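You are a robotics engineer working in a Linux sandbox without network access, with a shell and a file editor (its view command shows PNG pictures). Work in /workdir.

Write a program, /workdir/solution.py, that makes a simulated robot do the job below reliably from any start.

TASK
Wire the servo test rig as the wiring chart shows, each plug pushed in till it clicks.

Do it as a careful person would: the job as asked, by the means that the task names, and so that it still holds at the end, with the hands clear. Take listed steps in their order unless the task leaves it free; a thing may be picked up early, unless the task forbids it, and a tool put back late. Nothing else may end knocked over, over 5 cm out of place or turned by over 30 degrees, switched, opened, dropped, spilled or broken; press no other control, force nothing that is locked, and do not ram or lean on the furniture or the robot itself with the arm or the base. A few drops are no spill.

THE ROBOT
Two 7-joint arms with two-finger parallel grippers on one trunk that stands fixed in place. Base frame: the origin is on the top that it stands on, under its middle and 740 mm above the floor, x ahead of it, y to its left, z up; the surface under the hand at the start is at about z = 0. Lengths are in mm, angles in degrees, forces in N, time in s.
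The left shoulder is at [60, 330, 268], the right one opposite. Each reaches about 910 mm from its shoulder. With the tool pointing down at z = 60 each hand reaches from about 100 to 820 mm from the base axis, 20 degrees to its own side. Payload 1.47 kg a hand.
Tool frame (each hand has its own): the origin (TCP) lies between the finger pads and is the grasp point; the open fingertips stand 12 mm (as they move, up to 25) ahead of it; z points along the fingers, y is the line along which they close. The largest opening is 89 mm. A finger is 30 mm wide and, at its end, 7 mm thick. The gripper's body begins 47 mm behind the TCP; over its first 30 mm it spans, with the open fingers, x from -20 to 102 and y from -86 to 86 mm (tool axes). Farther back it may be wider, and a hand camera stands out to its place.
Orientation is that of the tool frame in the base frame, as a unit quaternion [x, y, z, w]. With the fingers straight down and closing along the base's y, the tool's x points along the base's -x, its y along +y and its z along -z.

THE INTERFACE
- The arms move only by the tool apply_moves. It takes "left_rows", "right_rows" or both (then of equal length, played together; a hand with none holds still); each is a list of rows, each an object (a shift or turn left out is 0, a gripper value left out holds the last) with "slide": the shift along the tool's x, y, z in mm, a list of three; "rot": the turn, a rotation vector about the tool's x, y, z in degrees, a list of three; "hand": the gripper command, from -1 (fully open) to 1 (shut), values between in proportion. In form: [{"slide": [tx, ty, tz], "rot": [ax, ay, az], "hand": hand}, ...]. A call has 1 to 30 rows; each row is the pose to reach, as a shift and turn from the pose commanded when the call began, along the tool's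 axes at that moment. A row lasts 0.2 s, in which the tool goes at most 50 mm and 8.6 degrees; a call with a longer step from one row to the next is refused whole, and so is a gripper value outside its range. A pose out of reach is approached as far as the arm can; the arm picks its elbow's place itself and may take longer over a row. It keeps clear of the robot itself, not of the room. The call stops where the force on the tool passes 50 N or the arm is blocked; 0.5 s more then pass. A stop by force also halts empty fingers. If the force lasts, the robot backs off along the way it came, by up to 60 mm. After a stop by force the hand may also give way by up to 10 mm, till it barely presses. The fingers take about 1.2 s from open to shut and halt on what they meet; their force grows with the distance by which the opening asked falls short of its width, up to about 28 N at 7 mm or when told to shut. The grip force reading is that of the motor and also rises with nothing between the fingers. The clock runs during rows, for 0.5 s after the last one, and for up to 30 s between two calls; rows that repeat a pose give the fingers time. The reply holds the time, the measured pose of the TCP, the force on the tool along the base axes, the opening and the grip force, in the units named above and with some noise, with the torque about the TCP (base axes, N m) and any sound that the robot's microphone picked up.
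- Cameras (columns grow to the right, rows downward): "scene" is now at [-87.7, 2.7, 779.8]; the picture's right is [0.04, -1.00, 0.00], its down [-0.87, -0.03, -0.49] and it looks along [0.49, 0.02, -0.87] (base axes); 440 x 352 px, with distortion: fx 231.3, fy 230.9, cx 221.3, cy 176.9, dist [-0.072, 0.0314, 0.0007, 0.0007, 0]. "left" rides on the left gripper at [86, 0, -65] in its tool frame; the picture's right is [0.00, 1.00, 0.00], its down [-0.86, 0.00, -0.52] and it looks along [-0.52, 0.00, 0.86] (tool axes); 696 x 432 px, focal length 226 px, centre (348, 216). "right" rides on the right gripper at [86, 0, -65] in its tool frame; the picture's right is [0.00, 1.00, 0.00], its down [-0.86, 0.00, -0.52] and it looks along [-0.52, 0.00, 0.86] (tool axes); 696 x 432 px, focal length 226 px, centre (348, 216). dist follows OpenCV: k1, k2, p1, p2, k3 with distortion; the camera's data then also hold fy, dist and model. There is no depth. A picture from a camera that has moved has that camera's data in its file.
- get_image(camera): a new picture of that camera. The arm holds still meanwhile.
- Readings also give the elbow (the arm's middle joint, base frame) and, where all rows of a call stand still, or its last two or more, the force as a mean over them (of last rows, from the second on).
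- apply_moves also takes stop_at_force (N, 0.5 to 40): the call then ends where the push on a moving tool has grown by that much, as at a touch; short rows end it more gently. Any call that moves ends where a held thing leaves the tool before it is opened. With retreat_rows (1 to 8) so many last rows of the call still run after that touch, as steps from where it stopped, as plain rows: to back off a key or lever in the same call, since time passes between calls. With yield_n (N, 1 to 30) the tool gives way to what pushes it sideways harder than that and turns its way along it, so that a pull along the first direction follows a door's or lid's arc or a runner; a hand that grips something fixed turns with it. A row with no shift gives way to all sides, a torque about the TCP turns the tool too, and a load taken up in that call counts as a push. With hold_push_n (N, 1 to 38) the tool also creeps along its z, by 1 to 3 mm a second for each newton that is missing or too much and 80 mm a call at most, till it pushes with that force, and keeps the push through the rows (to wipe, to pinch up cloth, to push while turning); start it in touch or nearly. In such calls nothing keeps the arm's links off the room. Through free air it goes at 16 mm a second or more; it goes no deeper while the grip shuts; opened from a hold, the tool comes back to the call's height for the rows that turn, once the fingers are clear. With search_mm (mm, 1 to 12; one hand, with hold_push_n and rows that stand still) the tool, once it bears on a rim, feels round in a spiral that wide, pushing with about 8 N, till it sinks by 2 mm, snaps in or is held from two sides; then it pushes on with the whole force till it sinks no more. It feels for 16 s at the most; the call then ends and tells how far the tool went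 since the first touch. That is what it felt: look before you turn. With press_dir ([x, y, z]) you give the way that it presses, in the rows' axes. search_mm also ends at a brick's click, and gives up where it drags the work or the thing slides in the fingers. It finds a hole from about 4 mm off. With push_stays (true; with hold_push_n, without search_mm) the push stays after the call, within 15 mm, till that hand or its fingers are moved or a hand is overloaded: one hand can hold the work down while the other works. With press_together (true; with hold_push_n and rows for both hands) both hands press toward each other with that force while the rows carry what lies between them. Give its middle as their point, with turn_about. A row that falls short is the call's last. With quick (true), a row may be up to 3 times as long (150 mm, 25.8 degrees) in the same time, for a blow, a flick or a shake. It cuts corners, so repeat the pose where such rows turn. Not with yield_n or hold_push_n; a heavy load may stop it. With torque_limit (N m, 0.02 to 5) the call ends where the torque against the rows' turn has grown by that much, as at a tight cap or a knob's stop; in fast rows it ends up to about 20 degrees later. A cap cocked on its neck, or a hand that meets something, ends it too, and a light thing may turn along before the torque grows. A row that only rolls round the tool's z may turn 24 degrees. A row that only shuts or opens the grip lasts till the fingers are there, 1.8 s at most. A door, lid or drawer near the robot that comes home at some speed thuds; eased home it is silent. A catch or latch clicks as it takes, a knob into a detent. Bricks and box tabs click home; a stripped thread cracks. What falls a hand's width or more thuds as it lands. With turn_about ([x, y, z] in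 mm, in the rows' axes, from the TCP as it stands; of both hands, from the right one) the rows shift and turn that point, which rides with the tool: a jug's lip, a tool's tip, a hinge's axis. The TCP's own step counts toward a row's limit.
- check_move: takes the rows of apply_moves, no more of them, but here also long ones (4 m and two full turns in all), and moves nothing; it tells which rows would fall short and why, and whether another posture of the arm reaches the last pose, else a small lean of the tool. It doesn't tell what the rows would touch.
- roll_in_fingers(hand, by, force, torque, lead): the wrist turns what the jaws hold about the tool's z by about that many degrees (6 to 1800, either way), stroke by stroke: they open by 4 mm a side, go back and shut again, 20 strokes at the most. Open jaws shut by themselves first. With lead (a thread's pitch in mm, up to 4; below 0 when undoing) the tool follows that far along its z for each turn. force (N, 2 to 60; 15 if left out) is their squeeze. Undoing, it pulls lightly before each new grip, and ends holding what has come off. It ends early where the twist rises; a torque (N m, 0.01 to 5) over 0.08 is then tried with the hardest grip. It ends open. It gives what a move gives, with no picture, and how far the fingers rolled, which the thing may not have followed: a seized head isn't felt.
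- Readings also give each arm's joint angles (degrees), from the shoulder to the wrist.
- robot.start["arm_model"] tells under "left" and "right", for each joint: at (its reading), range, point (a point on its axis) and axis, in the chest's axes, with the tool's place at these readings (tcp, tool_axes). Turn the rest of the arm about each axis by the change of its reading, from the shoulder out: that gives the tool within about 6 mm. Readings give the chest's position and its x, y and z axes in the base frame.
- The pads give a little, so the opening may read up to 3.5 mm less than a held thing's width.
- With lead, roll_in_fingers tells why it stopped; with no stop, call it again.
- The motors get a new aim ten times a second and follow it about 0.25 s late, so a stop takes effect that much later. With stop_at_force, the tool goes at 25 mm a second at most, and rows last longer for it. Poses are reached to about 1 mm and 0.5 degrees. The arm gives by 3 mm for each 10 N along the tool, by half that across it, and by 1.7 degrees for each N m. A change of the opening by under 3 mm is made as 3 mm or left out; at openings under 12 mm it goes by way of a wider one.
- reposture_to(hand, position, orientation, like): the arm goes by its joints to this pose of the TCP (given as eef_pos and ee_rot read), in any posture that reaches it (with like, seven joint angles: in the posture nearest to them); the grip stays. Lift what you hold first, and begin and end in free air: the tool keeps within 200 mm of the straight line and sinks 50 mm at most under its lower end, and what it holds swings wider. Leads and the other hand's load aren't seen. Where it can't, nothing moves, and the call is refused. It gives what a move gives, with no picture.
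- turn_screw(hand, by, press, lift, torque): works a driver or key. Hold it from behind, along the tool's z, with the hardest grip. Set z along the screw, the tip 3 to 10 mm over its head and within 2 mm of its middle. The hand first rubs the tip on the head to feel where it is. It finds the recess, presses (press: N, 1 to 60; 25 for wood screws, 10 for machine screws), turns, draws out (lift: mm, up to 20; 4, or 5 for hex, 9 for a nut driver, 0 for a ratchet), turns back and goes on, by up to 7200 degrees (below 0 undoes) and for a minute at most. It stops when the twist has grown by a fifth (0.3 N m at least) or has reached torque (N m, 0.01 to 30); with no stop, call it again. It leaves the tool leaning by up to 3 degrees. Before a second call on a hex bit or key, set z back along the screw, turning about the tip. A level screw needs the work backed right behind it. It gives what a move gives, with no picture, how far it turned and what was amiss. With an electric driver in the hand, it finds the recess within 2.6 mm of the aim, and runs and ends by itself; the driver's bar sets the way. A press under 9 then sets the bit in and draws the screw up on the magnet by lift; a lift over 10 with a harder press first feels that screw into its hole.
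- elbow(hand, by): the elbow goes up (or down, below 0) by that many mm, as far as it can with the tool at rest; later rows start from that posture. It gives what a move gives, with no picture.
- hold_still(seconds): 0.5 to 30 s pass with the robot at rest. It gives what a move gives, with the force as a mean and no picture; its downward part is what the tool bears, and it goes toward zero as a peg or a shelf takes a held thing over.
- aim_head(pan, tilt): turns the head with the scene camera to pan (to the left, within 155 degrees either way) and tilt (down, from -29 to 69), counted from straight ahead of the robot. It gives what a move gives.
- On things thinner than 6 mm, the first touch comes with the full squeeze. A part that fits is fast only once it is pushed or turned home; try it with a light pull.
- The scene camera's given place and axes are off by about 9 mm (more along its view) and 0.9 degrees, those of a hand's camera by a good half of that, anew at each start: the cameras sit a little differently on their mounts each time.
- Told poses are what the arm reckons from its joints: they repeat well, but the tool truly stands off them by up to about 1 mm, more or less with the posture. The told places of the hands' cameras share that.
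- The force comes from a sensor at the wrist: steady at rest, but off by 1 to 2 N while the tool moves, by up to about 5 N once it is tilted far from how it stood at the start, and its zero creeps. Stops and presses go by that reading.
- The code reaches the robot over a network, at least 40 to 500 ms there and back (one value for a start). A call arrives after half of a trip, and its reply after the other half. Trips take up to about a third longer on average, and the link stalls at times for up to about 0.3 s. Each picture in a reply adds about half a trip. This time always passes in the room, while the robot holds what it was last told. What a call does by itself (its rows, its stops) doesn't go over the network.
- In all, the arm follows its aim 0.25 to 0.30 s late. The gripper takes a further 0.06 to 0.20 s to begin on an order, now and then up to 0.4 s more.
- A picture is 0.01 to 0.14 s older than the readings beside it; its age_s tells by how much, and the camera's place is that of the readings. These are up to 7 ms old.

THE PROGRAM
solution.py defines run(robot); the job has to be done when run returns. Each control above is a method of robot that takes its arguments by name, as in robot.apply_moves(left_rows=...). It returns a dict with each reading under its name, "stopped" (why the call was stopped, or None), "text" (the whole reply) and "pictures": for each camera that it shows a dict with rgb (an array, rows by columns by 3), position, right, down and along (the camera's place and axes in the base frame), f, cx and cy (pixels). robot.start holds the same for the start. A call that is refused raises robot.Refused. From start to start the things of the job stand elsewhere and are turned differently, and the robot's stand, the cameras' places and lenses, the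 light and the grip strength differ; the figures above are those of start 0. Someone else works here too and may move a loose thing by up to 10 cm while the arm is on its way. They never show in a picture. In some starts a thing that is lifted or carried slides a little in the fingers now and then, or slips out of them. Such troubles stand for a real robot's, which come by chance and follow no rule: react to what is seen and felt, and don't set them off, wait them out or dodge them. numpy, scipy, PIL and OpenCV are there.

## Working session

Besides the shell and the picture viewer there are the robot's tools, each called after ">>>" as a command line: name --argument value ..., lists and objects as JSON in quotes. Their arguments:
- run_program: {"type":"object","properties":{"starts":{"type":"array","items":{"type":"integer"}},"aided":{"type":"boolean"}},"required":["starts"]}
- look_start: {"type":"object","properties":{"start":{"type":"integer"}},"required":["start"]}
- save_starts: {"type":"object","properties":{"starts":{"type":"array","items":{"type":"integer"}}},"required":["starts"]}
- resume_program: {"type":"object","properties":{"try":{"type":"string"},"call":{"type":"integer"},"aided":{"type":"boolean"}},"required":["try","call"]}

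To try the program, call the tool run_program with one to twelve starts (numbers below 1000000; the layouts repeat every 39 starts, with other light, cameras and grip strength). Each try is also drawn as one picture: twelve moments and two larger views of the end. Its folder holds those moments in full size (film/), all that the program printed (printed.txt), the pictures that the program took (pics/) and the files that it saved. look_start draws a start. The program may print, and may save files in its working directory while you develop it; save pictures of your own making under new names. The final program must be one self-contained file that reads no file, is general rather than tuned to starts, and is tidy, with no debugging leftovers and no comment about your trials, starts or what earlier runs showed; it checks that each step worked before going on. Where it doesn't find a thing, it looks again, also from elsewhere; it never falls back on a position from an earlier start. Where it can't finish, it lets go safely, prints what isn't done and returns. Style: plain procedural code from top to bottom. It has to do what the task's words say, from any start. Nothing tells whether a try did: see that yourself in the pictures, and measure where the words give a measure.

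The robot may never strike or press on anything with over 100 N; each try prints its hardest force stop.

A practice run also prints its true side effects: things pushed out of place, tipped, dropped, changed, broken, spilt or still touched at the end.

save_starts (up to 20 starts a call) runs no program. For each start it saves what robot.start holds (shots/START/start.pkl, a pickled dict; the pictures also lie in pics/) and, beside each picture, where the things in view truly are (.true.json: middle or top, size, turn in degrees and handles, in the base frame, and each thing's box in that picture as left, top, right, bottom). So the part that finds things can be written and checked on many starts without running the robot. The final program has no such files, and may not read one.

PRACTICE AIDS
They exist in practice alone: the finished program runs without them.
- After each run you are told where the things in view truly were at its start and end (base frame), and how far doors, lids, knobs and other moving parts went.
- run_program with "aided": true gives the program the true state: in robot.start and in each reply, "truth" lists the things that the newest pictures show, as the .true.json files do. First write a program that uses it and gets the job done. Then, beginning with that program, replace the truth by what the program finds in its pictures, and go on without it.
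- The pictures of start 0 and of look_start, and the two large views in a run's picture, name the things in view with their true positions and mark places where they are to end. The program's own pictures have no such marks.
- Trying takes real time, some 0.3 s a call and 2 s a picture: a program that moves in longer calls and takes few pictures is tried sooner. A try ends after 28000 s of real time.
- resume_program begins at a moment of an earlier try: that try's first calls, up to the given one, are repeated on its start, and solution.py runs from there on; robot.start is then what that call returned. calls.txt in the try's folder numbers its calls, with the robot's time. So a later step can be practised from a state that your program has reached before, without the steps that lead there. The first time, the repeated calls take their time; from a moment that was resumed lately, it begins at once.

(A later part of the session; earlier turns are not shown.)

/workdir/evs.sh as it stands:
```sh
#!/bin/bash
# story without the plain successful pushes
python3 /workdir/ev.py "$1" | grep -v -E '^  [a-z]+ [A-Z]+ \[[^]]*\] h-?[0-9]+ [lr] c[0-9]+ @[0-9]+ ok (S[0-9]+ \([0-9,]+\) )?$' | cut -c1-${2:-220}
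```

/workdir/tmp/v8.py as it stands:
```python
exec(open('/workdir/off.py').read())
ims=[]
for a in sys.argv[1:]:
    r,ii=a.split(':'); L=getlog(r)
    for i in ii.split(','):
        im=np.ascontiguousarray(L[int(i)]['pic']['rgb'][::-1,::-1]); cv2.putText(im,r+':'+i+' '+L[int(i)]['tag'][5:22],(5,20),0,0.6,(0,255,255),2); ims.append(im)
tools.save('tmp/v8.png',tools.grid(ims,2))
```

>>> run_program --starts '[3013,3014,3015,3016,3017,3018,3019,3020,3021,3022]'

```text
start 3013: the program ran to its end; ended at 901 s after 507 calls; force stops 0; side effects: none; picture: runs/055_start3013/film.png
truly, at the start (base frame, mm): power lead middle [249.0, -44.0, 3.0]; power plug middle [344.0, 4.0, 7.0], turned -85.0 degrees; power plug middle [351.0, -75.0, 7.0], turned -85.0 degrees; bus lead middle [264.0, 75.0, 3.0]; bus plug middle [362.0, 120.0, 7.0], turned -87.0 degrees; bus plug middle [366.0, 40.0, 7.0], turned -87.0 degrees; camera lead middle [215.0, -233.0, 3.0]; camera plug middle [311.0, -187.0, 7.0], turned -86.0 degrees; camera plug middle [316.0, -267.0, 7.0], turned -86.0 degrees; power lead middle [271.0, 246.0, 3.0]; power plug middle [365.0, 296.0, 7.0], turned -84.0 degrees; power plug middle [374.0, 217.0, 7.0], turned -84.0 degrees; bus lead middle [287.0, -236.0, 11.0]; bus plug middle [377.0, -181.0, 7.0], turned -79.0 degrees; bus plug middle [392.0, -260.0, 7.0], turned -79.0 degrees; wiring chart middle [625.0, -50.0, 133.0], turned -90.0 degrees
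truly, at the end (base frame, mm): power lead middle [331.0, 61.0, 19.0]; power plug middle [429.0, 96.0, 36.0], turned -90.0 degrees; power plug middle [429.0, 23.0, 36.0], turned -91.0 degrees; bus lead middle [334.0, -146.0, 20.0]; bus plug middle [430.0, -77.0, 36.0], turned -90.0 degrees; bus plug middle [430.0, -218.0, 36.0], turned -90.0 degrees; camera lead middle [334.0, -89.0, 18.0]; camera plug middle [429.0, -27.0, 36.0], turned -90.0 degrees; camera plug middle [428.0, -151.0, 36.0], turned -90.0 degrees; power lead middle [332.0, 186.0, 19.0]; power plug middle [429.0, 228.0, 36.0], turned -90.0 degrees; power plug middle [429.0, 144.0, 36.0], turned -90.0 degrees; bus lead middle [334.0, -293.0, 26.0]; bus plug middle [430.0, -262.0, 36.0], turned -90.0 degrees; bus plug middle [430.0, -335.0, 36.0], turned -90.0 degrees; spare wheel middle [360.0, -820.0, 13.0], turned 40.0 degrees
All ten plugs have clicked home.

start 3014: the program ran to its end; ended at 1033 s after 486 calls; force stops 0; side effects: none; picture: runs/055_start3014/film.png
truly, at the start (base frame, mm): power lead middle [284.0, -11.0, 3.0]; power plug middle [390.0, -15.0, 7.0], turned -115.0 degrees; power plug middle [359.0, -89.0, 7.0], turned -114.0 degrees; bus lead middle [246.0, 66.0, 4.0]; bus plug middle [339.0, 109.0, 7.0], turned -91.0 degrees; bus plug middle [355.0, 28.0, 7.0], turned -92.0 degrees; camera lead middle [236.0, -342.0, 3.0]; camera plug middle [322.0, -277.0, 7.0], turned -75.0 degrees; camera plug middle [342.0, -355.0, 7.0], turned -75.0 degrees; power lead middle [200.0, 226.0, 3.0]; power plug middle [303.0, 253.0, 7.0], turned -98.0 degrees; power plug middle [293.0, 173.0, 7.0], turned -98.0 degrees; bus lead middle [282.0, -187.0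, 3.0]; bus plug middle [384.0, -149.0, 7.0], turned -91.0 degrees; bus plug middle [382.0, -229.0, 7.0], turned -91.0 degrees; wiring chart middle [624.0, -60.0, 133.0], turned -92.0 degrees
truly, at the end (base frame, mm): power lead middle [332.0, 60.0, 19.0]; power plug middle [429.0, 96.0, 36.0], turned -90.0 degrees; power plug middle [429.0, 23.0, 36.0], turned -90.0 degrees; bus lead middle [334.0, -147.0, 21.0]; bus plug middle [430.0, -77.0, 36.0], turned -90.0 degrees; bus plug middle [430.0, -218.0, 36.0], turned -90.0 degrees; camera lead middle [333.0, -89.0, 18.0]; camera plug middle [428.0, -27.0, 36.0], turned -90.0 degrees; camera plug middle [428.0, -151.0, 36.0], turned -90.0 degrees; power lead middle [332.0, 187.0, 19.0]; power plug middle [428.0, 228.0, 36.0], turned -91.0 degrees; power plug middle [429.0, 144.0, 36.0], turned -90.0 degrees; bus lead middle [332.0, -298.0, 19.0]; bus plug middle [430.0, -262.0, 36.0], turned -90.0 degrees; bus plug middle [430.0, -335.0, 36.0], turned -90.0 degrees; spare wheel middle [360.0, -820.0, 13.0], turned 40.0 degrees
All ten plugs have clicked home.

start 3015: the program ran to its end; ended at 818 s after 485 calls; force stops 0; side effects: none; picture: runs/055_start3015/film.png
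truly, at the start (base frame, mm): power lead middle [266.0, 19.0, 3.0]; power plug middle [372.0, 38.0, 7.0], turned -102.0 degrees; power plug middle [355.0, -40.0, 7.0], turned -102.0 degrees; bus lead middle [283.0, 164.0, 3.0]; bus plug middle [391.0, 179.0, 7.0], turned -104.0 degrees; bus plug middle [372.0, 101.0, 7.0], turned -104.0 degrees; camera lead middle [230.0, -278.0, 3.0]; camera plug middle [329.0, -239.0, 7.0], turned -91.0 degrees; camera plug middle [328.0, -319.0, 7.0], turned -91.0 degrees; power lead middle [236.0, 301.0, 3.0]; power plug middle [343.0, 300.0, 7.0], turned -113.0 degrees; power plug middle [312.0, 226.0, 7.0], turned -113.0 degrees; bus lead middle [281.0, -119.0, 3.0]; bus plug middle [387.0, -93.0, 7.0], turned -98.0 degrees; bus plug middle [375.0, -173.0, 7.0], turned -98.0 degrees; wiring chart middle [625.0, 0.0, 133.0], turned -90.0 degrees
truly, at the end (base frame, mm): power lead middle [331.0, 111.0, 19.0]; power plug middle [428.0, 146.0, 36.0], turned -91.0 degrees; power plug middle [429.0, 73.0, 36.0], turned -90.0 degrees; bus lead middle [334.0, -97.0, 21.0]; bus plug middle [430.0, -27.0, 36.0], turned -90.0 degrees; bus plug middle [430.0, -168.0, 36.0], turned -90.0 degrees; camera lead middle [334.0, -39.0, 18.0]; camera plug middle [429.0, 23.0, 36.0], turned -90.0 degrees; camera plug middle [429.0, -101.0, 36.0], turned -90.0 degrees; power lead middle [332.0, 236.0, 19.0]; power plug middle [429.0, 278.0, 36.0], turned -90.0 degrees; power plug middle [429.0, 194.0, 37.0], turned -90.0 degrees; bus lead middle [332.0, -248.0, 19.0]; bus plug middle [430.0, -212.0, 36.0], turned -90.0 degrees; bus plug middle [430.0, -285.0, 36.0], turned -90.0 degrees; spare wheel middle [360.0, -770.0, 13.0], turned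 40.0 degrees
All ten plugs have clicked home.

start 3016: the program ran to its end; ended at 926 s after 514 calls; force stops 0; side effects: none; picture: runs/055_start3016/film.png
truly, at the start (base frame, mm): power lead middle [256.0, 1.0, 3.0]; power plug middle [359.0, 28.0, 7.0], turned -97.0 degrees; power plug middle [349.0, -51.0, 7.0], turned -97.0 degrees; bus lead middle [246.0, 153.0, 3.0]; bus plug middle [350.0, 184.0, 7.0], turned -95.0 degrees; bus plug middle [342.0, 104.0, 7.0], turned -95.0 degrees; camera lead middle [253.0, -216.0, 3.0]; camera plug middle [358.0, -231.0, 7.0], turned -120.0 degrees; camera plug middle [318.0, -300.0, 7.0], turned -120.0 degrees; power lead middle [301.0, 318.0, 3.0]; power plug middle [406.0, 336.0, 7.0], turned -102.0 degrees; power plug middle [389.0, 258.0, 7.0], turned -102.0 degrees; bus lead middle [275.0, -115.0, 3.0]; bus plug middle [382.0, -98.0, 7.0], turned -103.0 degrees; bus plug middle [364.0, -176.0, 7.0], turned -103.0 degrees; wiring chart middle [625.0, 0.0, 133.0], turned -90.0 degrees
truly, at the end (base frame, mm): power lead middle [332.0, 110.0, 19.0]; power plug middle [429.0, 146.0, 36.0], turned -90.0 degrees; power plug middle [429.0, 73.0, 36.0], turned -90.0 degrees; bus lead middle [334.0, -97.0, 22.0]; bus plug middle [430.0, -27.0, 36.0], turned -90.0 degrees; bus plug middle [430.0, -168.0, 36.0], turned -90.0 degrees; camera lead middle [333.0, -39.0, 19.0]; camera plug middle [428.0, 23.0, 36.0], turned -89.0 degrees; camera plug middle [429.0, -101.0, 36.0], turned -90.0 degrees; power lead middle [331.0, 235.0, 17.0]; power plug middle [428.0, 278.0, 35.0], turned -90.0 degrees; power plug middle [429.0, 194.0, 36.0], turned -90.0 degrees; bus lead middle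 [332.0, -249.0, 19.0]; bus plug middle [430.0, -212.0, 36.0], turned -90.0 degrees; bus plug middle [430.0, -285.0, 36.0], turned -90.0 degrees; spare wheel middle [360.0, -770.0, 13.0], turned 40.0 degrees
All ten plugs have clicked home.

start 3017: the program ran to its end; ended at 970 s after 505 calls; force stops 1, the hardest at 50 N; side effects: none; picture: runs/055_start3017/film.png
truly, at the start (base frame, mm): power lead middle [247.0, 185.0, 3.0]; power plug middle [342.0, 232.0, 7.0], turned -86.0 degrees; power plug middle [348.0, 152.0, 7.0], turned -86.0 degrees; bus lead middle [190.0, 160.0, 4.0]; bus plug middle [291.0, 194.0, 7.0], turned -95.0 degrees; bus plug middle [290.0, 113.0, 7.0], turned -94.0 degrees; camera lead middle [243.0, -184.0, 4.0]; camera plug middle [336.0, -132.0, 8.0], turned -84.0 degrees; camera plug middle [347.0, -210.0, 7.0], turned -83.0 degrees; power lead middle [271.0, 349.0, 3.0]; power plug middle [344.0, 427.0, 7.0], turned -65.0 degrees; power plug middle [377.0, 354.0, 7.0], turned -65.0 degrees; bus lead middle [249.0, -99.0, 4.0]; bus plug middle [310.0, -9.0, 7.0], turned -56.0 degrees; bus plug middle [355.0, -75.0, 7.0], turned -56.0 degrees; wiring chart middle [625.0, 100.0, 133.0], turned -90.0 degrees
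truly, at the end (base frame, mm): power lead middle [332.0, 210.0, 19.0]; power plug middle [429.0, 246.0, 36.0], turned -90.0 degrees; power plug middle [429.0, 173.0, 36.0], turned -90.0 degrees; bus lead middle [334.0, 7.0, 21.0]; bus plug middle [430.0, 73.0, 36.0], turned -90.0 degrees; bus plug middle [430.0, -68.0, 36.0], turned -90.0 degrees; camera lead middle [333.0, 61.0, 17.0]; camera plug middle [428.0, 123.0, 35.0], turned -90.0 degrees; camera plug middle [429.0, -1.0, 36.0], turned -90.0 degrees; power lead middle [332.0, 336.0, 19.0]; power plug middle [429.0, 378.0, 36.0], turned -90.0 degrees; power plug middle [429.0, 294.0, 36.0], turned -90.0 degrees; bus lead middle [332.0, -149.0, 19.0]; bus plug middle [430.0, -112.0, 36.0], turned -90.0 degrees; bus plug middle [430.0, -185.0, 36.0], turned -90.0 degrees; spare wheel middle [360.0, -670.0, 13.0], turned 40.0 degrees
No click at controller CAMERA; backing off.
No click at controller CAMERA; backing off.
All ten plugs have clicked home.

start 3018: the program ran to its end; ended at 958 s after 494 calls; force stops 0; side effects: none; picture: runs/055_start3018/film.png
truly, at the start (base frame, mm): power lead middle [247.0, -12.0, 4.0]; power plug middle [353.0, -20.0, 7.0], turned -115.0 degrees; power plug middle [318.0, -92.0, 7.0], turned -116.0 degrees; bus lead middle [229.0, 69.0, 5.0]; bus plug middle [327.0, 119.0, 7.0], turned -85.0 degrees; bus plug middle [332.0, 40.0, 8.0], turned -83.0 degrees; camera lead middle [260.0, -331.0, 4.0]; camera plug middle [346.0, -289.0, 8.0], turned -92.0 degrees; camera plug middle [371.0, -360.0, 7.0], turned -84.0 degrees; power lead middle [207.0, 123.0, 3.0]; power plug middle [307.0, 163.0, 7.0], turned -90.0 degrees; power plug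 middle [306.0, 83.0, 7.0], turned -89.0 degrees; bus lead middle [255.0, -239.0, 5.0]; bus plug middle [342.0, -160.0, 7.0], turned -67.0 degrees; bus plug middle [353.0, -239.0, 7.0], turned -63.0 degrees; wiring chart middle [623.0, -49.0, 133.0], turned -88.0 degrees
truly, at the end (base frame, mm): power lead middle [331.0, 60.0, 25.0]; power plug middle [429.0, 23.0, 36.0], turned 91.0 degrees; power plug middle [428.0, 96.0, 37.0], turned 90.0 degrees; bus lead middle [334.0, -147.0, 20.0]; bus plug middle [430.0, -77.0, 36.0], turned -90.0 degrees; bus plug middle [430.0, -218.0, 36.0], turned -90.0 degrees; camera lead middle [334.0, -88.0, 18.0]; camera plug middle [428.0, -27.0, 36.0], turned -90.0 degrees; camera plug middle [428.0, -151.0, 36.0], turned -90.0 degrees; power lead middle [332.0, 186.0, 19.0]; power plug middle [429.0, 228.0, 36.0], turned -90.0 degrees; power plug middle [429.0, 144.0, 36.0], turned -90.0 degrees; bus lead middle [332.0, -298.0, 20.0]; bus plug middle [430.0, -262.0, 36.0], turned -90.0 degrees; bus plug middle [430.0, -335.0, 36.0], turned -90.0 degrees; spare wheel middle [360.0, -820.0, 13.0], turned 40.0 degrees
No click at stop OUT; backing off.
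No click at stop OUT; backing off.
All ten plugs have clicked home.

start 3019: the program ran to its end; ended at 841 s after 489 calls; force stops 0; side effects: none; picture: runs/055_start3019/film.png
truly, at the start (base frame, mm): power lead middle [246.0, -30.0, 4.0]; power plug middle [333.0, 36.0, 7.0], turned -74.0 degrees; power plug middle [351.0, -46.0, 7.0], turned -76.0 degrees; bus lead middle [230.0, 111.0, 3.0]; bus plug middle [315.0, 179.0, 7.0], turned -73.0 degrees; bus plug middle [339.0, 103.0, 7.0], turned -73.0 degrees; camera lead middle [254.0, -291.0, 3.0]; camera plug middle [339.0, -228.0, 7.0], turned -76.0 degrees; camera plug middle [359.0, -305.0, 7.0], turned -76.0 degrees; power lead middle [285.0, 338.0, 3.0]; power plug middle [392.0, 347.0, 7.0], turned -107.0 degrees; power plug middle [368.0, 271.0, 7.0], turned -107.0 degrees; bus lead middle [282.0, -103.0, 3.0]; bus plug middle [390.0, -90.0, 7.0], turned -104.0 degrees; bus plug middle [370.0, -167.0, 7.0], turned -104.0 degrees; wiring chart middle [625.0, -5.0, 133.0], turned -91.0 degrees
truly, at the end (base frame, mm): power lead middle [332.0, 110.0, 19.0]; power plug middle [429.0, 146.0, 36.0], turned -90.0 degrees; power plug middle [429.0, 73.0, 36.0], turned -90.0 degrees; bus lead middle [334.0, -97.0, 21.0]; bus plug middle [430.0, -27.0, 36.0], turned -90.0 degrees; bus plug middle [430.0, -168.0, 36.0], turned -90.0 degrees; camera lead middle [333.0, -39.0, 18.0]; camera plug middle [428.0, 23.0, 36.0], turned -90.0 degrees; camera plug middle [429.0, -101.0, 36.0], turned -90.0 degrees; power lead middle [332.0, 236.0, 19.0]; power plug middle [429.0, 278.0, 36.0], turned -90.0 degrees; power plug middle [429.0, 194.0, 36.0], turned -90.0 degrees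; bus lead middle [332.0, -246.0, 18.0]; bus plug middle [430.0, -212.0, 36.0], turned -90.0 degrees; bus plug middle [430.0, -285.0, 36.0], turned -90.0 degrees; spare wheel middle [360.0, -770.0, 13.0], turned 40.0 degrees
All ten plugs have clicked home.

start 3020: the program ran to its end; ended at 2196 s after 1041 calls; force stops 1, the hardest at 50 N; side effects: none; picture: runs/055_start3020/film.png
truly, at the start (base frame, mm): power lead middle [289.0, 84.0, 5.0]; power plug middle [378.0, 146.0, 7.0], turned -79.0 degrees; power plug middle [393.0, 67.0, 7.0], turned -79.0 degrees; bus lead middle [204.0, 197.0, 3.0]; bus plug middle [304.0, 240.0, 7.0], turned -88.0 degrees; bus plug middle [306.0, 160.0, 7.0], turned -88.0 degrees; camera lead middle [217.0, -187.0, 3.0]; camera plug middle [300.0, -121.0, 7.0], turned -73.0 degrees; camera plug middle [323.0, -197.0, 7.0], turned -73.0 degrees; power lead middle [292.0, 388.0, 3.0]; power plug middle [399.0, 396.0, 7.0], turned -108.0 degrees; power plug middle [374.0, 320.0, 7.0], turned -108.0 degrees; bus lead middle [225.0, 6.0, 4.0]; bus plug middle [328.0, 2.0, 8.0], turned -119.0 degrees; bus plug middle [308.0, -62.0, 7.0], turned -107.0 degrees; wiring chart middle [625.0, 100.0, 133.0], turned -90.0 degrees
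truly, at the end (base frame, mm): power lead middle [334.0, 193.0, 18.0]; power plug middle [429.0, 246.0, 36.0], turned -90.0 degrees; power plug middle [428.0, 172.0, 35.0], turned -88.0 degrees; bus lead middle [316.0, -10.0, 14.0]; bus plug middle [377.0, 104.0, 10.0], turned -47.0 degrees; bus plug middle [430.0, -68.0, 36.0], turned -90.0 degrees; camera lead middle [334.0, 60.0, 16.0]; camera plug middle [428.0, 123.0, 35.0], turned -90.0 degrees; camera plug middle [428.0, -1.0, 36.0], turned -90.0 degrees; power lead middle [332.0, 335.0, 19.0]; power plug middle [429.0, 378.0, 36.0], turned -90.0 degrees; power plug middle [429.0, 294.0, 36.0], turned -89.0 degrees; bus lead middle [301.0, -522.0, 3.0]; bus plug middle [397.0, -511.0, 7.0], turned -115.0 degrees; bus plug middle [397.0, -584.0, 7.0], turned -101.0 degrees; spare wheel middle [360.0, -670.0, 13.0], turned 40.0 degrees
No click at shoulder IN; backing off.
No click at shoulder IN; backing off.
No click at shoulder IN; backing off.
No click at controller BUS; backing off.
No click at controller BUS; backing off.
No click at controller BUS; backing off.
No click at controller BUS; backing off.
No click at controller BUS; backing off.
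No click at controller BUS; backing off.
No click at controller BUS; backing off.
No click at controller BUS; backing off.
No click at controller BUS; backing off.
No click at controller BUS; backing off.
No click at controller BUS; backing off.
No click at controller BUS; backing off.
No click at controller BUS; backing off.
No click at controller BUS; backing off.
No click at controller BUS; backing off.
No click at controller BUS; backing off.
No click at controller BUS; backing off.
No click at controller BUS; backing off.
No click at controller BUS; backing off.
No click at controller BUS; backing off.
No click at controller BUS; backing off.
No click at controller BUS; backing off.
No click at controller BUS; backing off.
No click at controller BUS; backing off.
Stopped: no plug goes into controller BUS
Not plugged: controller BUS, shoulder OUT, elbow IN

start 3021: the program ran to its end; ended at 984 s after 489 calls; force stops 0; side effects: none; picture: runs/055_start3021/film.png
truly, at the start (base frame, mm): power lead middle [262.0, -21.0, 3.0]; power plug middle [350.0, 41.0, 7.0], turned -78.0 degrees; power plug middle [367.0, -38.0, 7.0], turned -78.0 degrees; bus lead middle [183.0, 42.0, 4.0]; bus plug middle [287.0, 82.0, 7.0], turned -89.0 degrees; bus plug middle [282.0, 3.0, 7.0], turned -90.0 degrees; camera lead middle [263.0, -292.0, 3.0]; camera plug middle [363.0, -256.0, 7.0], turned -92.0 degrees; camera plug middle [360.0, -336.0, 7.0], turned -92.0 degrees; power lead middle [232.0, 291.0, 3.0]; power plug middle [333.0, 328.0, 7.0], turned -92.0 degrees; power plug middle [330.0, 248.0, 7.0], turned -92.0 degrees; bus lead middle [231.0, -148.0, 3.0]; bus plug middle [333.0, -111.0, 7.0], turned -92.0 degrees; bus plug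 middle [331.0, -191.0, 7.0], turned -91.0 degrees; wiring chart middle [625.0, 0.0, 133.0], turned -90.0 degrees
truly, at the end (base frame, mm): power lead middle [332.0, 110.0, 19.0]; power plug middle [429.0, 146.0, 36.0], turned -90.0 degrees; power plug middle [429.0, 73.0, 36.0], turned -90.0 degrees; bus lead middle [334.0, -97.0, 21.0]; bus plug middle [430.0, -27.0, 36.0], turned -90.0 degrees; bus plug middle [430.0, -168.0, 36.0], turned -90.0 degrees; camera lead middle [333.0, -39.0, 18.0]; camera plug middle [428.0, 23.0, 36.0], turned -89.0 degrees; camera plug middle [429.0, -101.0, 36.0], turned -90.0 degrees; power lead middle [332.0, 236.0, 19.0]; power plug middle [429.0, 278.0, 36.0], turned -90.0 degrees; power plug middle [429.0, 194.0, 36.0], turned -90.0 degrees; bus lead middle [332.0, -248.0, 19.0]; bus plug middle [430.0, -212.0, 36.0], turned -90.0 degrees; bus plug middle [430.0, -285.0, 36.0], turned -90.0 degrees; spare wheel middle [360.0, -770.0, 13.0], turned 40.0 degrees
All ten plugs have clicked home.

start 3022: the program ran to its end; ended at 1032 s after 519 calls; force stops 0; side effects: none; picture: runs/055_start3022/film.png
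truly, at the start (base frame, mm): power lead middle [287.0, -44.0, 10.0]; power plug middle [358.0, 34.0, 7.0], turned -65.0 degrees; power plug middle [392.0, -39.0, 7.0], turned -65.0 degrees; bus lead middle [261.0, 157.0, 3.0]; bus plug middle [369.0, 163.0, 7.0], turned -108.0 degrees; bus plug middle [344.0, 87.0, 7.0], turned -108.0 degrees; camera lead middle [269.0, -317.0, 3.0]; camera plug middle [355.0, -253.0, 7.0], turned -76.0 degrees; camera plug middle [375.0, -331.0, 7.0], turned -76.0 degrees; power lead middle [295.0, 260.0, 3.0]; power plug middle [385.0, 318.0, 7.0], turned -79.0 degrees; power plug middle [399.0, 239.0, 7.0], turned -79.0 degrees; bus lead middle [193.0, -53.0, 3.0]; bus plug middle [291.0, -7.0, 7.0], turned -86.0 degrees; bus plug middle [296.0, -87.0, 7.0], turned -86.0 degrees; wiring chart middle [628.0, 2.0, 133.0], turned -90.0 degrees
truly, at the end (base frame, mm): power lead middle [332.0, 109.0, 24.0]; power plug middle [429.0, 146.0, 36.0], turned -90.0 degrees; power plug middle [429.0, 73.0, 36.0], turned -90.0 degrees; bus lead middle [334.0, -96.0, 22.0]; bus plug middle [430.0, -27.0, 36.0], turned -90.0 degrees; bus plug middle [430.0, -168.0, 36.0], turned -90.0 degrees; camera lead middle [333.0, -39.0, 18.0]; camera plug middle [428.0, 23.0, 36.0], turned -90.0 degrees; camera plug middle [428.0, -101.0, 35.0], turned -90.0 degrees; power lead middle [332.0, 236.0, 19.0]; power plug middle [429.0, 278.0, 36.0], turned -90.0 degrees; power plug middle [429.0, 194.0, 36.0], turned -90.0 degrees; bus lead middle [332.0, -248.0, 19.0]; bus plug middle [430.0, -212.0, 36.0], turned -90.0 degrees; bus plug middle [430.0, -285.0, 36.0], turned -90.0 degrees; spare wheel middle [360.0, -770.0, 13.0], turned 40.0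 degrees
All ten plugs have clicked home.
```

```bash
cd /workdir; ./evs.sh '055_start3020' 260 | grep -v '## No click' | head -60; for s in 3017 3018; do ./evs.sh 055_start$s 260| grep -v '## No click'; done
```

```text
== 055_start3020
S19 (5,23) 
  pinch yellow 53 right 0 [166 23] -111 [ 248 -515] -95 @24 S26 (5,29) 
  pinch yellow -110 left 9 [167 157] -20 [ 140 -102] -53 @31 
   !#140 follow<glide<lower<pinch_at l 167.9 157.4 29.4 yaw -19 F-0.1 0.7 2.4 ['stopped in row 4 (left hand): the force on the tool changed by as much as was asked'] S33 (5,26) 
  pinch yellow -131 left 9 [167 156] -18 [ 140 -102] -53 @38 
   !#176 follow<glide<lower<pinch_at l 167.7 157.8 29.6 yaw -17 F0.2 0.8 1.4 ['stopped in row 4 (left hand): the force on the tool changed by as much as was asked'] S40 (5,26) 
  pinch yellow -139 left 6 [155 165] -43 [140 -95] -60 @45 
   !#212 follow<glide<lower<pinch_at l 155.7 166.0 29.9 yaw -42 F0.4 1.3 2.3 ['stopped in row 4 (left hand): the force on the tool changed by as much as was asked'] S47 (5,26) 
  pinch yellow -139 left 12 [182 155] 0 [ 140 -110] -45 @52 
   !#248 follow<glide<lower<pinch_at l 182.0 155.0 29.1 yaw 0 F0.4 0.4 0.7 ['stopped in row 4 (left hand): the force on the tool changed by as much as was asked'] S54 (5,27) 
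  pinch yellow -147 left 15 [197 157] 5 [ 140 -117] -37 @59 
   !#284 follow<glide<lower<pinch_at l 197.2 155.0 29.7 yaw 5 F0.3 1.2 1.0 ['stopped in row 4 (left hand): the force on the tool changed by as much as was asked'] S61 (5,26) 
  pinch yellow -161 left 18 [212 158] 4 [ 140 -125] -30 @66 
   !#321 follow<glide<lower<pinch_at l 211.8 157.5 29.0 yaw 4 F0.7 0.9 0.4 ['stopped in row 3 (left hand): the force on the tool changed by as much as was asked'] S68 (5,26) 
  pinch yellow -173 left 6 [155 165] -45 [140 -95] -60 @73 
   !#357 follow<glide<lower<pinch_at l 156.7 165.9 29.8 yaw -45 F0.8 1.1 1.9 ['stopped in row 4 (left hand): the force on the tool changed by as much as was asked'] S75 (5,27) 
  shoulder IN [303 160] h0 r c123 @110 LIMIT#596 
   !#596 fingers<grasp<plug_in<first_end r 299.2 162.6 30.6 yaw 2 F0.2 0.4 0.0 ['stopped in row 1 (right hand): the force on the tool passed its limit at 50 N (the readings are from after the stop)'] gapsNone,None@112 S113 (2,26) 
  shoulder IN [318 165] h10 r c98 @118 push#643[0.1,0.0,0.7] 
  pinch yellow 10 left -29 [289 124] 247 [317 86] 180 @128 gapsNone,0.5@130 
  controller BUS [332 125] h79 l c45 @131 push#741[6.2,-0.9,6.4] 
   !#754 follow<glide<to_height<hop l 333.0 72.6 190.0 yaw 0 F0.3 0.0 -1.5 ['heard: thud'] gapsNone,0.5@133 
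  controller BUS [354  70] h49 l c31 @134 push#772[6.1,-0.5,5.8] 
  pinch yellow 10 left -29 [322 49] 209 [317 86] 180 @137 close 0.85 [-2.1 3.8 3. ] gapsNone,0.5@139 
  controller BUS [367 101] h53 l c16 @140 push#825[5.4,0.3,5.7] 
  controller BUS [359  81] h52 l c24 @143 push#856[5.3,0.1,5.2] 
  controller BUS [337  89] h63 l c42 @146 push#887[5.3,0.4,5.6] 
  pinch yellow 10 left -29 [305 50] 216 [282 86] 180 @149 close 0.96 [-3.9 -0.2 9. ] 
   !#916 follow<glide<lower<pinch_at l 300.6 49.0 28.6 yaw -144 F0.2 0.3 0.4 ['stopped in row 4 (left hand): the force on the tool changed by as much as was asked'] gapsNone,0.0@151 
  controller BUS [333  85] h61 l c47 @152 push#936[5.7,0.5,5.7] 
  controller BUS [351  76] h53 l c32 @155 push#967[5.1,-1.0,3.2] 
  controller BUS [352  91] h60 l c28 @158 push#998[5.6,-0.1,5.4] 
  pinch yellow 10 left -29 [319 53] 209 [342 86] 180 @161 close 0.87 [-4.8 0.9 9. ] gapsNone,0.5@163 
  ## Stopped: no plug goes into controller BUS 
  ## Not plugged: controller BUS, shoulder OUT, elbow IN
== 055_start3017
S19 (5,18) 
  pinch yellow 53 right -2 [ 197 -123] -71 [ 240 -511] -100 @24 S26 (5,15) 
  pinch yellow 29 right 6 [139 131] -229 [ 238 -387] -260 @31 S33 (5,18) 
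  controller CAMERA [226 -98] h68 r c153 @58 
   !#311 follow<glide<push_in<plug_in r 403.7 123.4 57.4 yaw 0 F0.3 -0.6 -0.2 ['right hand out of reach, approached as far as the arm can: row 4 (row 4: joint 1 at its end (1 is at the shoulder); short by 4.0 mm and 0.0 degrees) push#312 
   !#314 follow<glide<push_in<plug_in r 406.8 122.8 58.5 yaw 0 F0.3 -0.8 -0.3 ['right hand out of reach, approached as far as the arm can: row 3 (row 3: joint 1 at its end (1 is at the shoulder); short by 4.0 mm and 0.0 degrees) push#315 
   !#320 follow<glide<to_height<let_go r 422.4 122.9 56.8 yaw 0 F0.4 -0.6 -0.2 ['right hand out of reach, approached as far as the arm can: row 1 (row 1: joint 1 at its end (1 is at the shoulder); short by 35.0 mm and 0.0 degrees 
   !#321 follow<glide<to_height<hop r 422.4 122.9 56.8 yaw 0 F0.4 -0.7 -0.3 ['right hand out of reach, approached as far as the arm can: row 1 (row 1: joint 1 at its end (1 is at the shoulder); short by 33.0 mm and 0.0 degrees LIMIT#322 
   !#322 reposture<hop<travel<view r 426.6 102.7 84.4 yaw 0 F0.3 -0.7 -0.2 ['stopped (right hand): the force on the tool passed its limit at 50 N (the readings are from after the stop)'] 
  ## All ten plugs have clicked home.
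== 055_start3018
S19 (5,10) 
  pinch yellow 40 right -11 [ 219 -210] -140 [ 207 -645] -122 @24 ELBOW#104 ELBOW#105 S26 (5,11) 
  pinch yellow 50 right 2 [171 50] -74 [ 241 -502] -90 @31 S33 (5,7) 
  stop OUT [269 -34] h-49 l c116 @48 push#245[5.7,-0.8,4.3] 
  ## All ten plugs have clicked home.
```

```bash
cd /workdir; cat tmp/v2.py; python3 tmp/v2.py 055_start3020:S26 055_start3020:S75 055_start3020:S113 | cut -c1-300; python3 tmp/v8.py 055_start3020:32,111,112,119,132,135; sed -n '/^5[89][0-9] /p;/^60[0-9] /p' runs/055_start3020/log.txt | cut -c1-200 | tail -22
```

```text
exec(open('/workdir/off.py').read())
ims=[]
for a in sys.argv[1:]:
    r,a=a.split(':'); L=getlog(r)
    i,j=map(int,(a+'-'+a).split('-')[:2]) if a[0]!='S' else (int(a[1:]),int(a[1:])+(5 if int(r[:3])>30 else 4))
    t=map_table([pic(l) for l in L[i:j+1]])
    leads=[];singles=[]
    for c in HOLE:
        x=find_leads(t,c); leads+=x; singles+=[p for p in find_plugs(t,c) if not any(np.allclose(p['place'],q['place']) for l in x for q in l['plugs'])]
    print(r,a,[(l['colour'],round(l['cost'])) for l in leads],[(p['colour'],p['place'],round(p['heading'])) for p in singles])
    im=draw(t,leads,singles)[60:-40]
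    if im.shape[1]>1300: im=im[:,150:-40]
    im=np.ascontiguousarray(im); cv2.putText(im,r+':'+a,(5,20),0,0.6,(0,0,255),2); ims.append(im)
tools.save('tmp/v2.png',tools.grid(ims,1 if max(i.shape[1] for i in ims)>700 else 2))
055_start3020 S26 [('red', 21), ('red', 4), ('black', 4), ('yellow', 29), ('yellow', 17)] []
055_start3020 S75 [('red', 22), ('red', 4), ('black', 4), ('yellow', 27), ('yellow', 17)] []
055_start3020 S113 [('yellow', 16), ('yellow', 26)] []
584 reposture<hop<travel<view r 238.3 -539.0 190.0 yaw 0 F 0.2 0.4 -0.1 w 88.9 0.1 j -50 1 130 t 1165.0  
586 look<view<survey<find_loose_leads PIC 110 right
587 reposture<hop<travel<grasp r 417.3 -403.4 189.9 yaw 120 F 0.2 0.1 0.1 w 88.9 0.1 j -15 4 47 t 1173.5  
588 reposture<hop<travel<grasp r 468.9 -129.7 190.0 yaw -119 F 0.2 0.3 -0.1 w 88.9 0.0 j 19 7 -34 t 1176.8  
589 reposture<hop<travel<grasp r 298.3 160.5 189.8 yaw 0 F 0.2 0.3 -0.1 w 88.9 0.0 j 61 4 -116 t 1179.5  
590 follow<glide<hop<travel r 299.4 159.4 110.0 yaw 0 F 0.1 0.3 0.0 w 88.9 0.1 j 60 4 -114 t 1181.4  
591 fingers<grasp<plug_in<first_end r 299.4 159.4 110.0 yaw 0 F 0.1 0.5 0.0 w 27.9 0.1 j 60 4 -114 t 1183.2  
593 look<grasp<plug_in<first_end PIC 111 right
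594 follow<glide<lower<grasp r 298.6 160.2 80.1 yaw 2 F 0.1 -0.2 -0.3 w 27.9 0.1 j 62 2 -117 t 1187.1  
595 follow<glide<lower<grasp r 299.5 160.9 29.9 yaw 1 F 0.4 0.2 0.1 w 27.9 0.0 j 62 2 -116 t 1190.1  
596 fingers<grasp<plug_in<first_end r 299.2 162.6 30.6 yaw 2 F 0.2 0.4 0.0 w 26.8 0.1 j 62 2 -116 t 1193.1  ['stopped in row 1 (right hand): the force on the tool passed its limit at 50 N (the reading
597 follow<glide<to_height<let_go r 303.3 160.3 109.3 yaw 1 F 4.9 0.6 -2.8 w 20.0 4.4 j 60 4 -116 t 1194.8  
598 follow<glide<to_height<hop r 299.7 161.2 190.8 yaw 2 F 0.3 0.3 -0.2 w 18.5 0.0 j 60 5 -117 t 1196.3  
599 reposture<hop<park<travel r 474.3 -127.4 226.9 yaw -36 F 0.2 0.2 0.0 w 18.5 0.0 j 36 -10 -118 t 1198.8  
600 reposture<hop<park<travel r 426.7 -407.6 263.7 yaw -73 F 0.3 0.4 0.0 w 18.5 0.0 j -10 -1 -118 t 1200.9  
601 reposture<hop<park<travel r 245.7 -552.6 299.9 yaw -109 F 0.2 0.2 0.1 w 18.5 0.0 j -47 -2 -119 t 1203.4  
602 reposture<hop<travel<view l 452.0 359.9 245.0 yaw 55 F 0.5 0.1 -1.5 w 88.9 0.1 j -4 0 -128 t 1205.4  
603 reposture<hop<travel<view l 433.0 3.8 190.9 yaw 0 F 0.7 0.1 -1.6 w 88.9 0.1 j 38 3 -138 t 1208.0  
605 look<view<plug_gaps<check_line PIC 112 left
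606 reposture<hop<travel<view l 406.2 244.2 190.2 yaw 19 F 1.0 0.2 -1.4 w 88.9 0.0 j 26 -12 -142 t 1212.2  
607 reposture<hop<travel<view l 269.7 380.0 190.2 yaw 38 F 0.7 0.2 -1.4 w 88.9 0.1 j 3 -15 -143 t 1214.8  
608 follow<glide<hop<travel l 268.3 380.3 189.6 yaw 0 F 0.9 0.1 -1.3 w 88.9 0.1 j 20 -29 -168 t 1217.2  
```

View /workdir/tmp/v8.png

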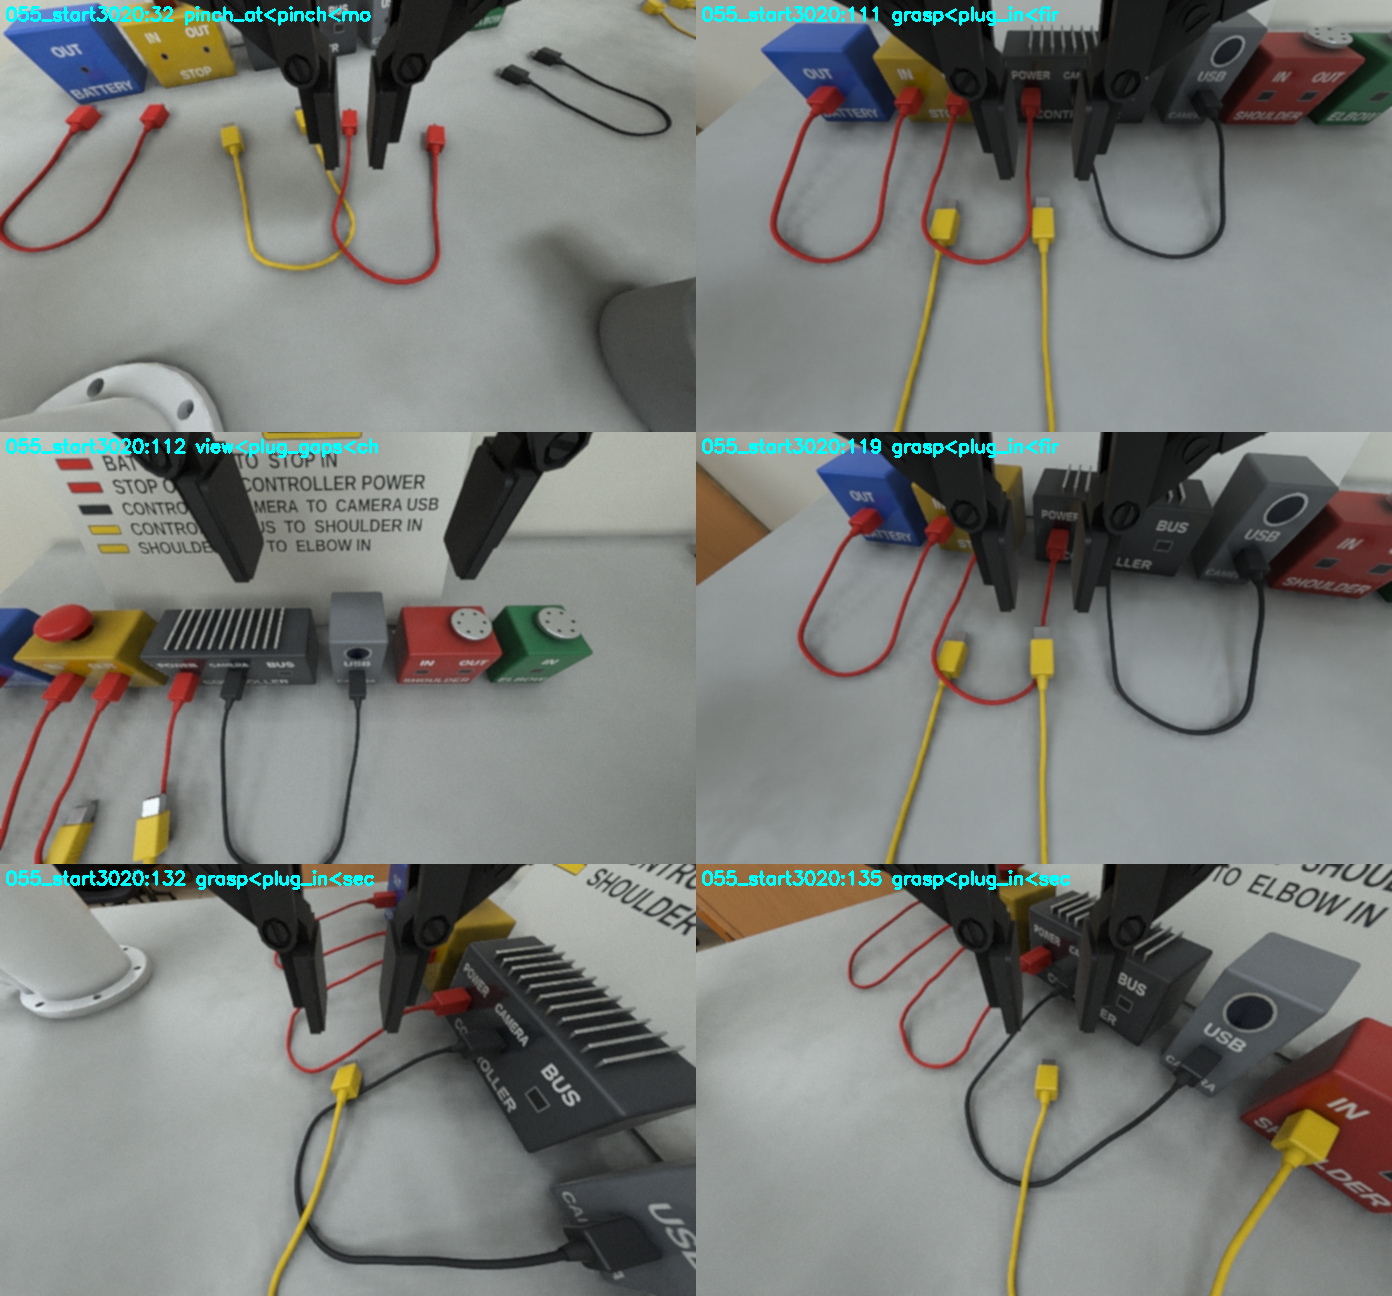

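View /workdir/tmp/v2.png

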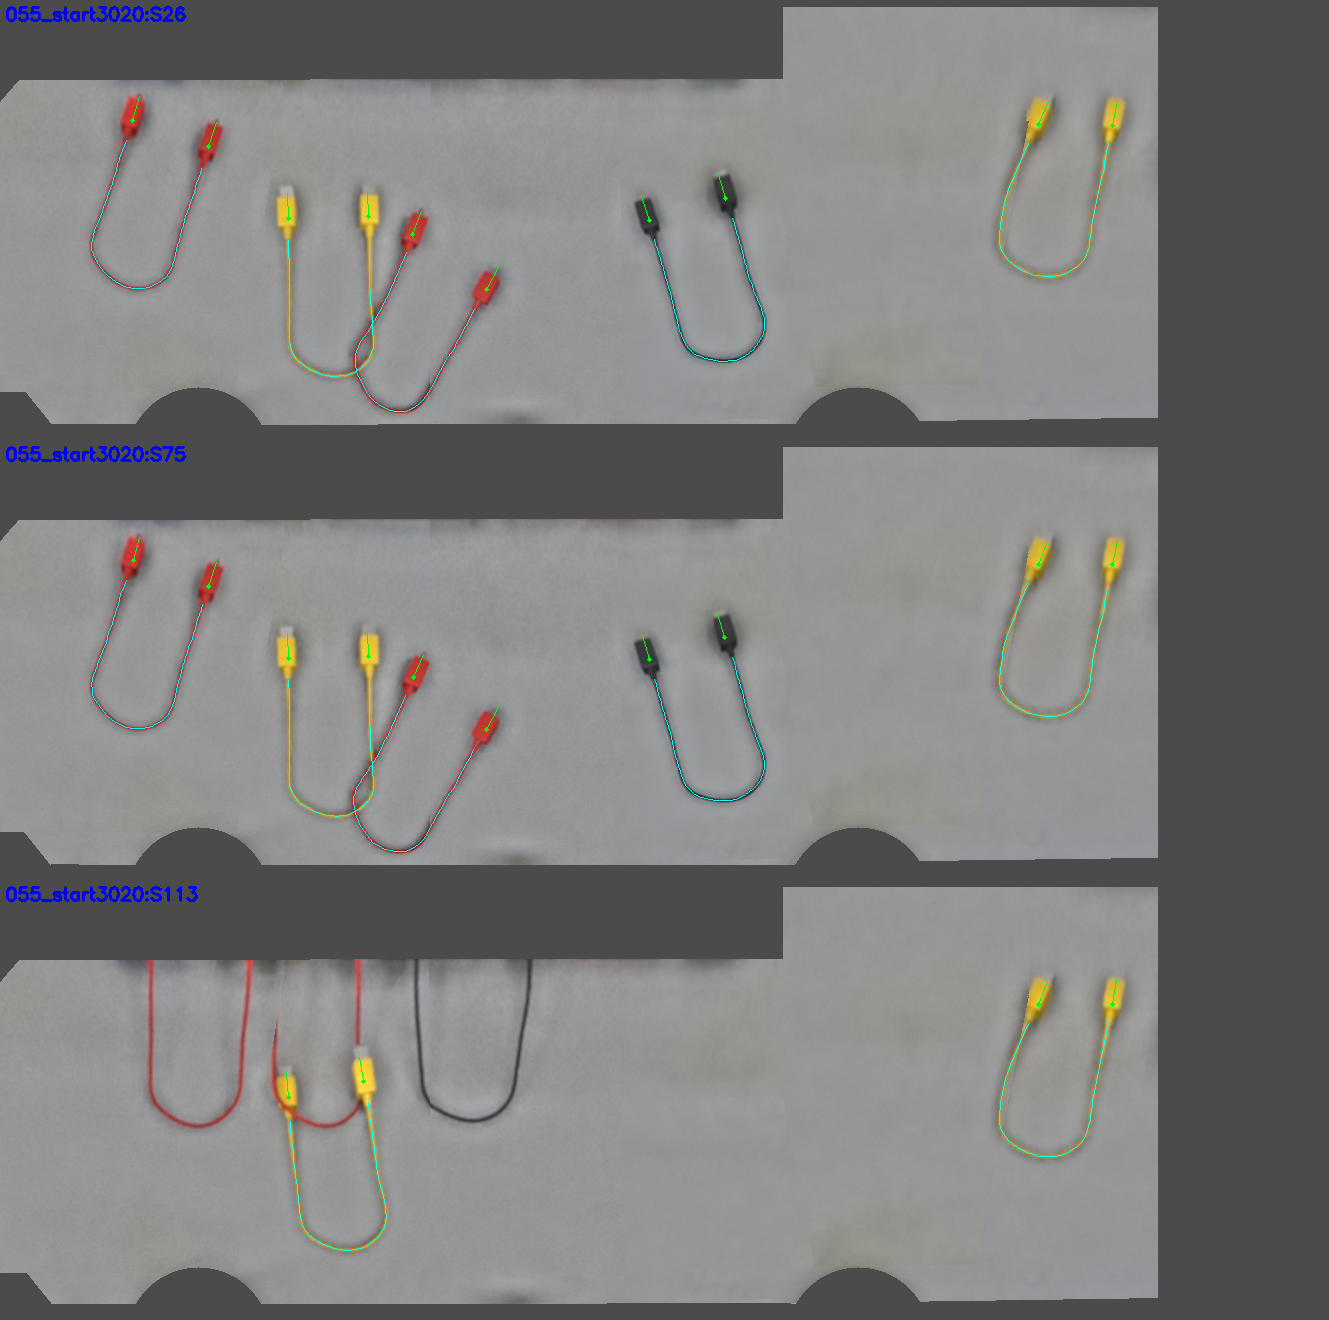

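```bash
cd /workdir; grep -E '^free' runs/055_start3020/log.txt | head -6; awk '$1>=725 && $1<=790' runs/055_start3020/log.txt | grep -v -E 'reposture|<view|<hop' | cut -c1-230 | sed 's/follow<glide<//; s/<plug_in<second_end//; s/<plug_in//' | head -48; python3 tmp/v8.py 055_start3020:133,141,144,147,153,159
```

```text
free left -33 [172.27096471 -49.80241806] 5
free right 38 [ 247.74144422 -514.72629003] -5
free left -20 [157.30132839 -79.8175807 ] 15
free right 32 [ 262.62001257 -394.71117347] -5
free left -20 [157.30132839 -79.8175807 ] 15
free right 32 [ 262.62001257 -394.71117347] -5
733 fingers<grasp l 330.8 120.9 110.5 yaw 78 F 0.5 -0.3 -1.2 w 27.5 0.1 j 43 -6 -62 t 1507.3  
735 look<grasp PIC 132 left
736 lower<grasp l 326.1 123.1 80.2 yaw 61 F 0.6 -0.2 -1.5 w 27.5 0.1 j 45 -8 -79 t 1511.5  
737 lower<grasp l 327.2 123.1 30.2 yaw 61 F 1.9 0.3 0.5 w 27.9 0.2 j 46 -8 -81 t 1514.5  
738 fingers<grasp l 326.7 123.1 30.2 yaw 60 F 1.8 -0.3 0.5 w 17.2 28.0 j 46 -8 -81 t 1516.0  
739 line_up<carry l 382.6 73.3 84.5 yaw 0 F 0.6 -0.4 -1.6 w 16.7 27.7 j 46 -7 -142 t 1519.9  
740 push_in l 404.6 73.8 55.8 yaw 0 pitch 4.9 F 0.9 -0.2 -1.4 w 16.7 27.8 j 45 -8 -139 t 1521.7  
741 press<push_in l 422.2 72.6 62.6 yaw 0 pitch -0.8 F -1.1 -0.1 -2.1 w 16.7 27.4 j 40 -5 -146 t 1533.2  ['[6.2, -0.9, 6.4]', 'sank']
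742 push_in l 400.0 72.9 62.6 yaw 0 pitch -0.8 F 0.6 -0.1 -1.7 w 16.7 27.8 j 41 -4 -144 t 1534.8  
743 push_in l 406.5 73.0 58.6 yaw 0 pitch 1.1 F 0.5 -0.5 -1.3 w 16.7 27.4 j 41 -4 -143 t 1536.6  
744 press<push_in l 423.7 73.3 64.4 yaw 0 pitch -4.7 F -1.6 0.6 -0.8 w 17.2 28.2 j 37 -3 -150 t 1543.4  ['[5.8, 0.4, 6.2]', 'sank']
745 push_in l 402.3 73.0 64.2 yaw 0 pitch -4.7 F 0.7 -0.3 -1.9 w 17.2 27.9 j 38 -2 -148 t 1545.1  
746 push_in l 402.7 73.6 52.7 yaw 0 pitch 10.3 F 0.8 -0.3 -1.2 w 17.2 27.6 j 43 -5 -127 t 1546.9  
747 press<push_in l 419.9 72.6 59.3 yaw 0 pitch 7.9 F -0.5 0.1 -1.3 w 17.2 27.9 j 40 -3 -134 t 1553.8  ['[6.0, -0.8, 7.0]', 'sank']
748 push_in l 397.7 72.3 58.9 yaw 0 pitch 7.8 F 0.7 -0.4 -1.3 w 17.2 27.7 j 41 -2 -131 t 1555.4  
749 to_height<put_down l 397.5 72.2 85.9 yaw 0 pitch 7.8 F 0.8 -0.4 -1.6 w 17.2 28.2 j 41 -2 -132 t 1556.6  
750 put_down l 331.7 73.9 85.4 yaw 0 F 0.7 -0.3 -1.5 w 17.2 27.6 j 42 1 -137 t 1558.1  
751 put_down l 332.7 73.5 33.0 yaw 0 F 0.6 -0.4 -1.4 w 17.2 28.0 j 42 1 -137 t 1561.2  
752 fingers<let_go l 332.7 73.6 33.0 yaw 0 F 0.7 -0.3 -1.2 w 27.9 0.2 j 42 1 -137 t 1562.5  
753 to_height<let_go l 332.7 73.4 110.3 yaw 0 F 0.6 -0.3 -1.4 w 27.9 0.1 j 42 2 -137 t 1564.1  
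764 fingers<grasp l 351.3 66.7 109.5 yaw 49 F 0.7 -0.1 -1.3 w 27.9 0.1 j 41 1 -89 t 1581.6  
766 look<grasp PIC 135 left
767 lower<grasp l 348.6 67.9 80.1 yaw 41 F 0.7 -0.2 -1.3 w 27.9 0.0 j 42 1 -96 t 1585.1  
768 lower<grasp l 350.6 68.5 30.0 yaw 41 F 0.6 -0.2 -1.4 w 27.9 0.0 j 41 1 -96 t 1588.1  
769 fingers<grasp l 350.6 68.2 29.9 yaw 41 F 0.7 0.0 -1.6 w 17.2 27.5 j 41 1 -95 t 1589.5  
770 line_up<carry l 382.1 73.3 84.7 yaw 0 F 0.7 -0.4 -1.5 w 16.7 28.0 j 37 1 -141 t 1592.7  
771 push_in l 403.9 74.3 56.6 yaw 0 pitch 4.7 F 0.2 -0.2 -1.3 w 16.7 27.8 j 37 1 -137 t 1595.3  
772 press<push_in l 419.2 73.4 62.0 yaw 0 F -0.4 -1.5 -1.1 w 16.7 27.9 j 33 2 -145 t 1602.3  ['[6.1, -0.5, 5.8]', 'sank']
773 push_in l 397.1 73.8 62.1 yaw 0 F 0.5 -0.2 -1.4 w 16.7 27.9 j 34 3 -144 t 1603.9  
774 push_in l 406.5 72.8 58.8 yaw 0 pitch 1.1 F 0.5 -0.4 -1.7 w 16.7 28.5 j 34 3 -142 t 1605.6  
775 press<push_in l 420.5 73.6 64.6 yaw -1 pitch -5.0 F -0.7 -1.5 -1.7 w 16.7 27.4 j 30 4 -149 t 1616.9  ['[5.2, 0.3, 6.0]', 'sank']
776 push_in l 398.3 73.5 64.3 yaw -1 pitch -4.9 F 0.4 -0.2 -1.5 w 16.7 28.5 j 30 6 -148 t 1618.5  
777 push_in l 403.0 73.6 53.1 yaw 0 pitch 10.1 F 0.5 -0.4 -1.2 w 16.7 28.8 j 35 2 -126 t 1620.3  
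778 press<push_in l 417.8 73.1 58.6 yaw 0 pitch 8.1 F -0.9 -0.2 -0.9 w 16.7 28.5 j 32 4 -133 t 1626.1  ['[6.6, -0.1, 5.2]', 'sank']
779 push_in l 395.9 73.2 58.7 yaw 0 pitch 7.9 F 0.6 -0.5 -1.0 w 16.7 28.0 j 33 5 -131 t 1627.7  
780 to_height<put_down l 395.4 72.3 84.7 yaw 0 pitch 8.0 F 0.5 -0.4 -1.0 w 16.7 28.1 j 33 6 -133 t 1629.0  
781 put_down l 332.4 74.2 84.8 yaw 0 F 0.3 -0.4 -1.2 w 16.7 28.0 j 35 8 -137 t 1630.4  
782 put_down l 332.4 73.2 33.3 yaw 0 F 0.5 -0.2 -1.1 w 16.7 27.8 j 35 8 -136 t 1633.5  
783 fingers<let_go l 332.1 73.5 32.9 yaw 0 F 0.5 -0.1 -1.3 w 27.9 0.5 j 35 8 -136 t 1634.9  
784 to_height<let_go l 332.1 73.3 110.1 yaw 0 F 0.6 -0.2 -1.2 w 27.9 0.0 j 34 9 -138 t 1636.5  
```

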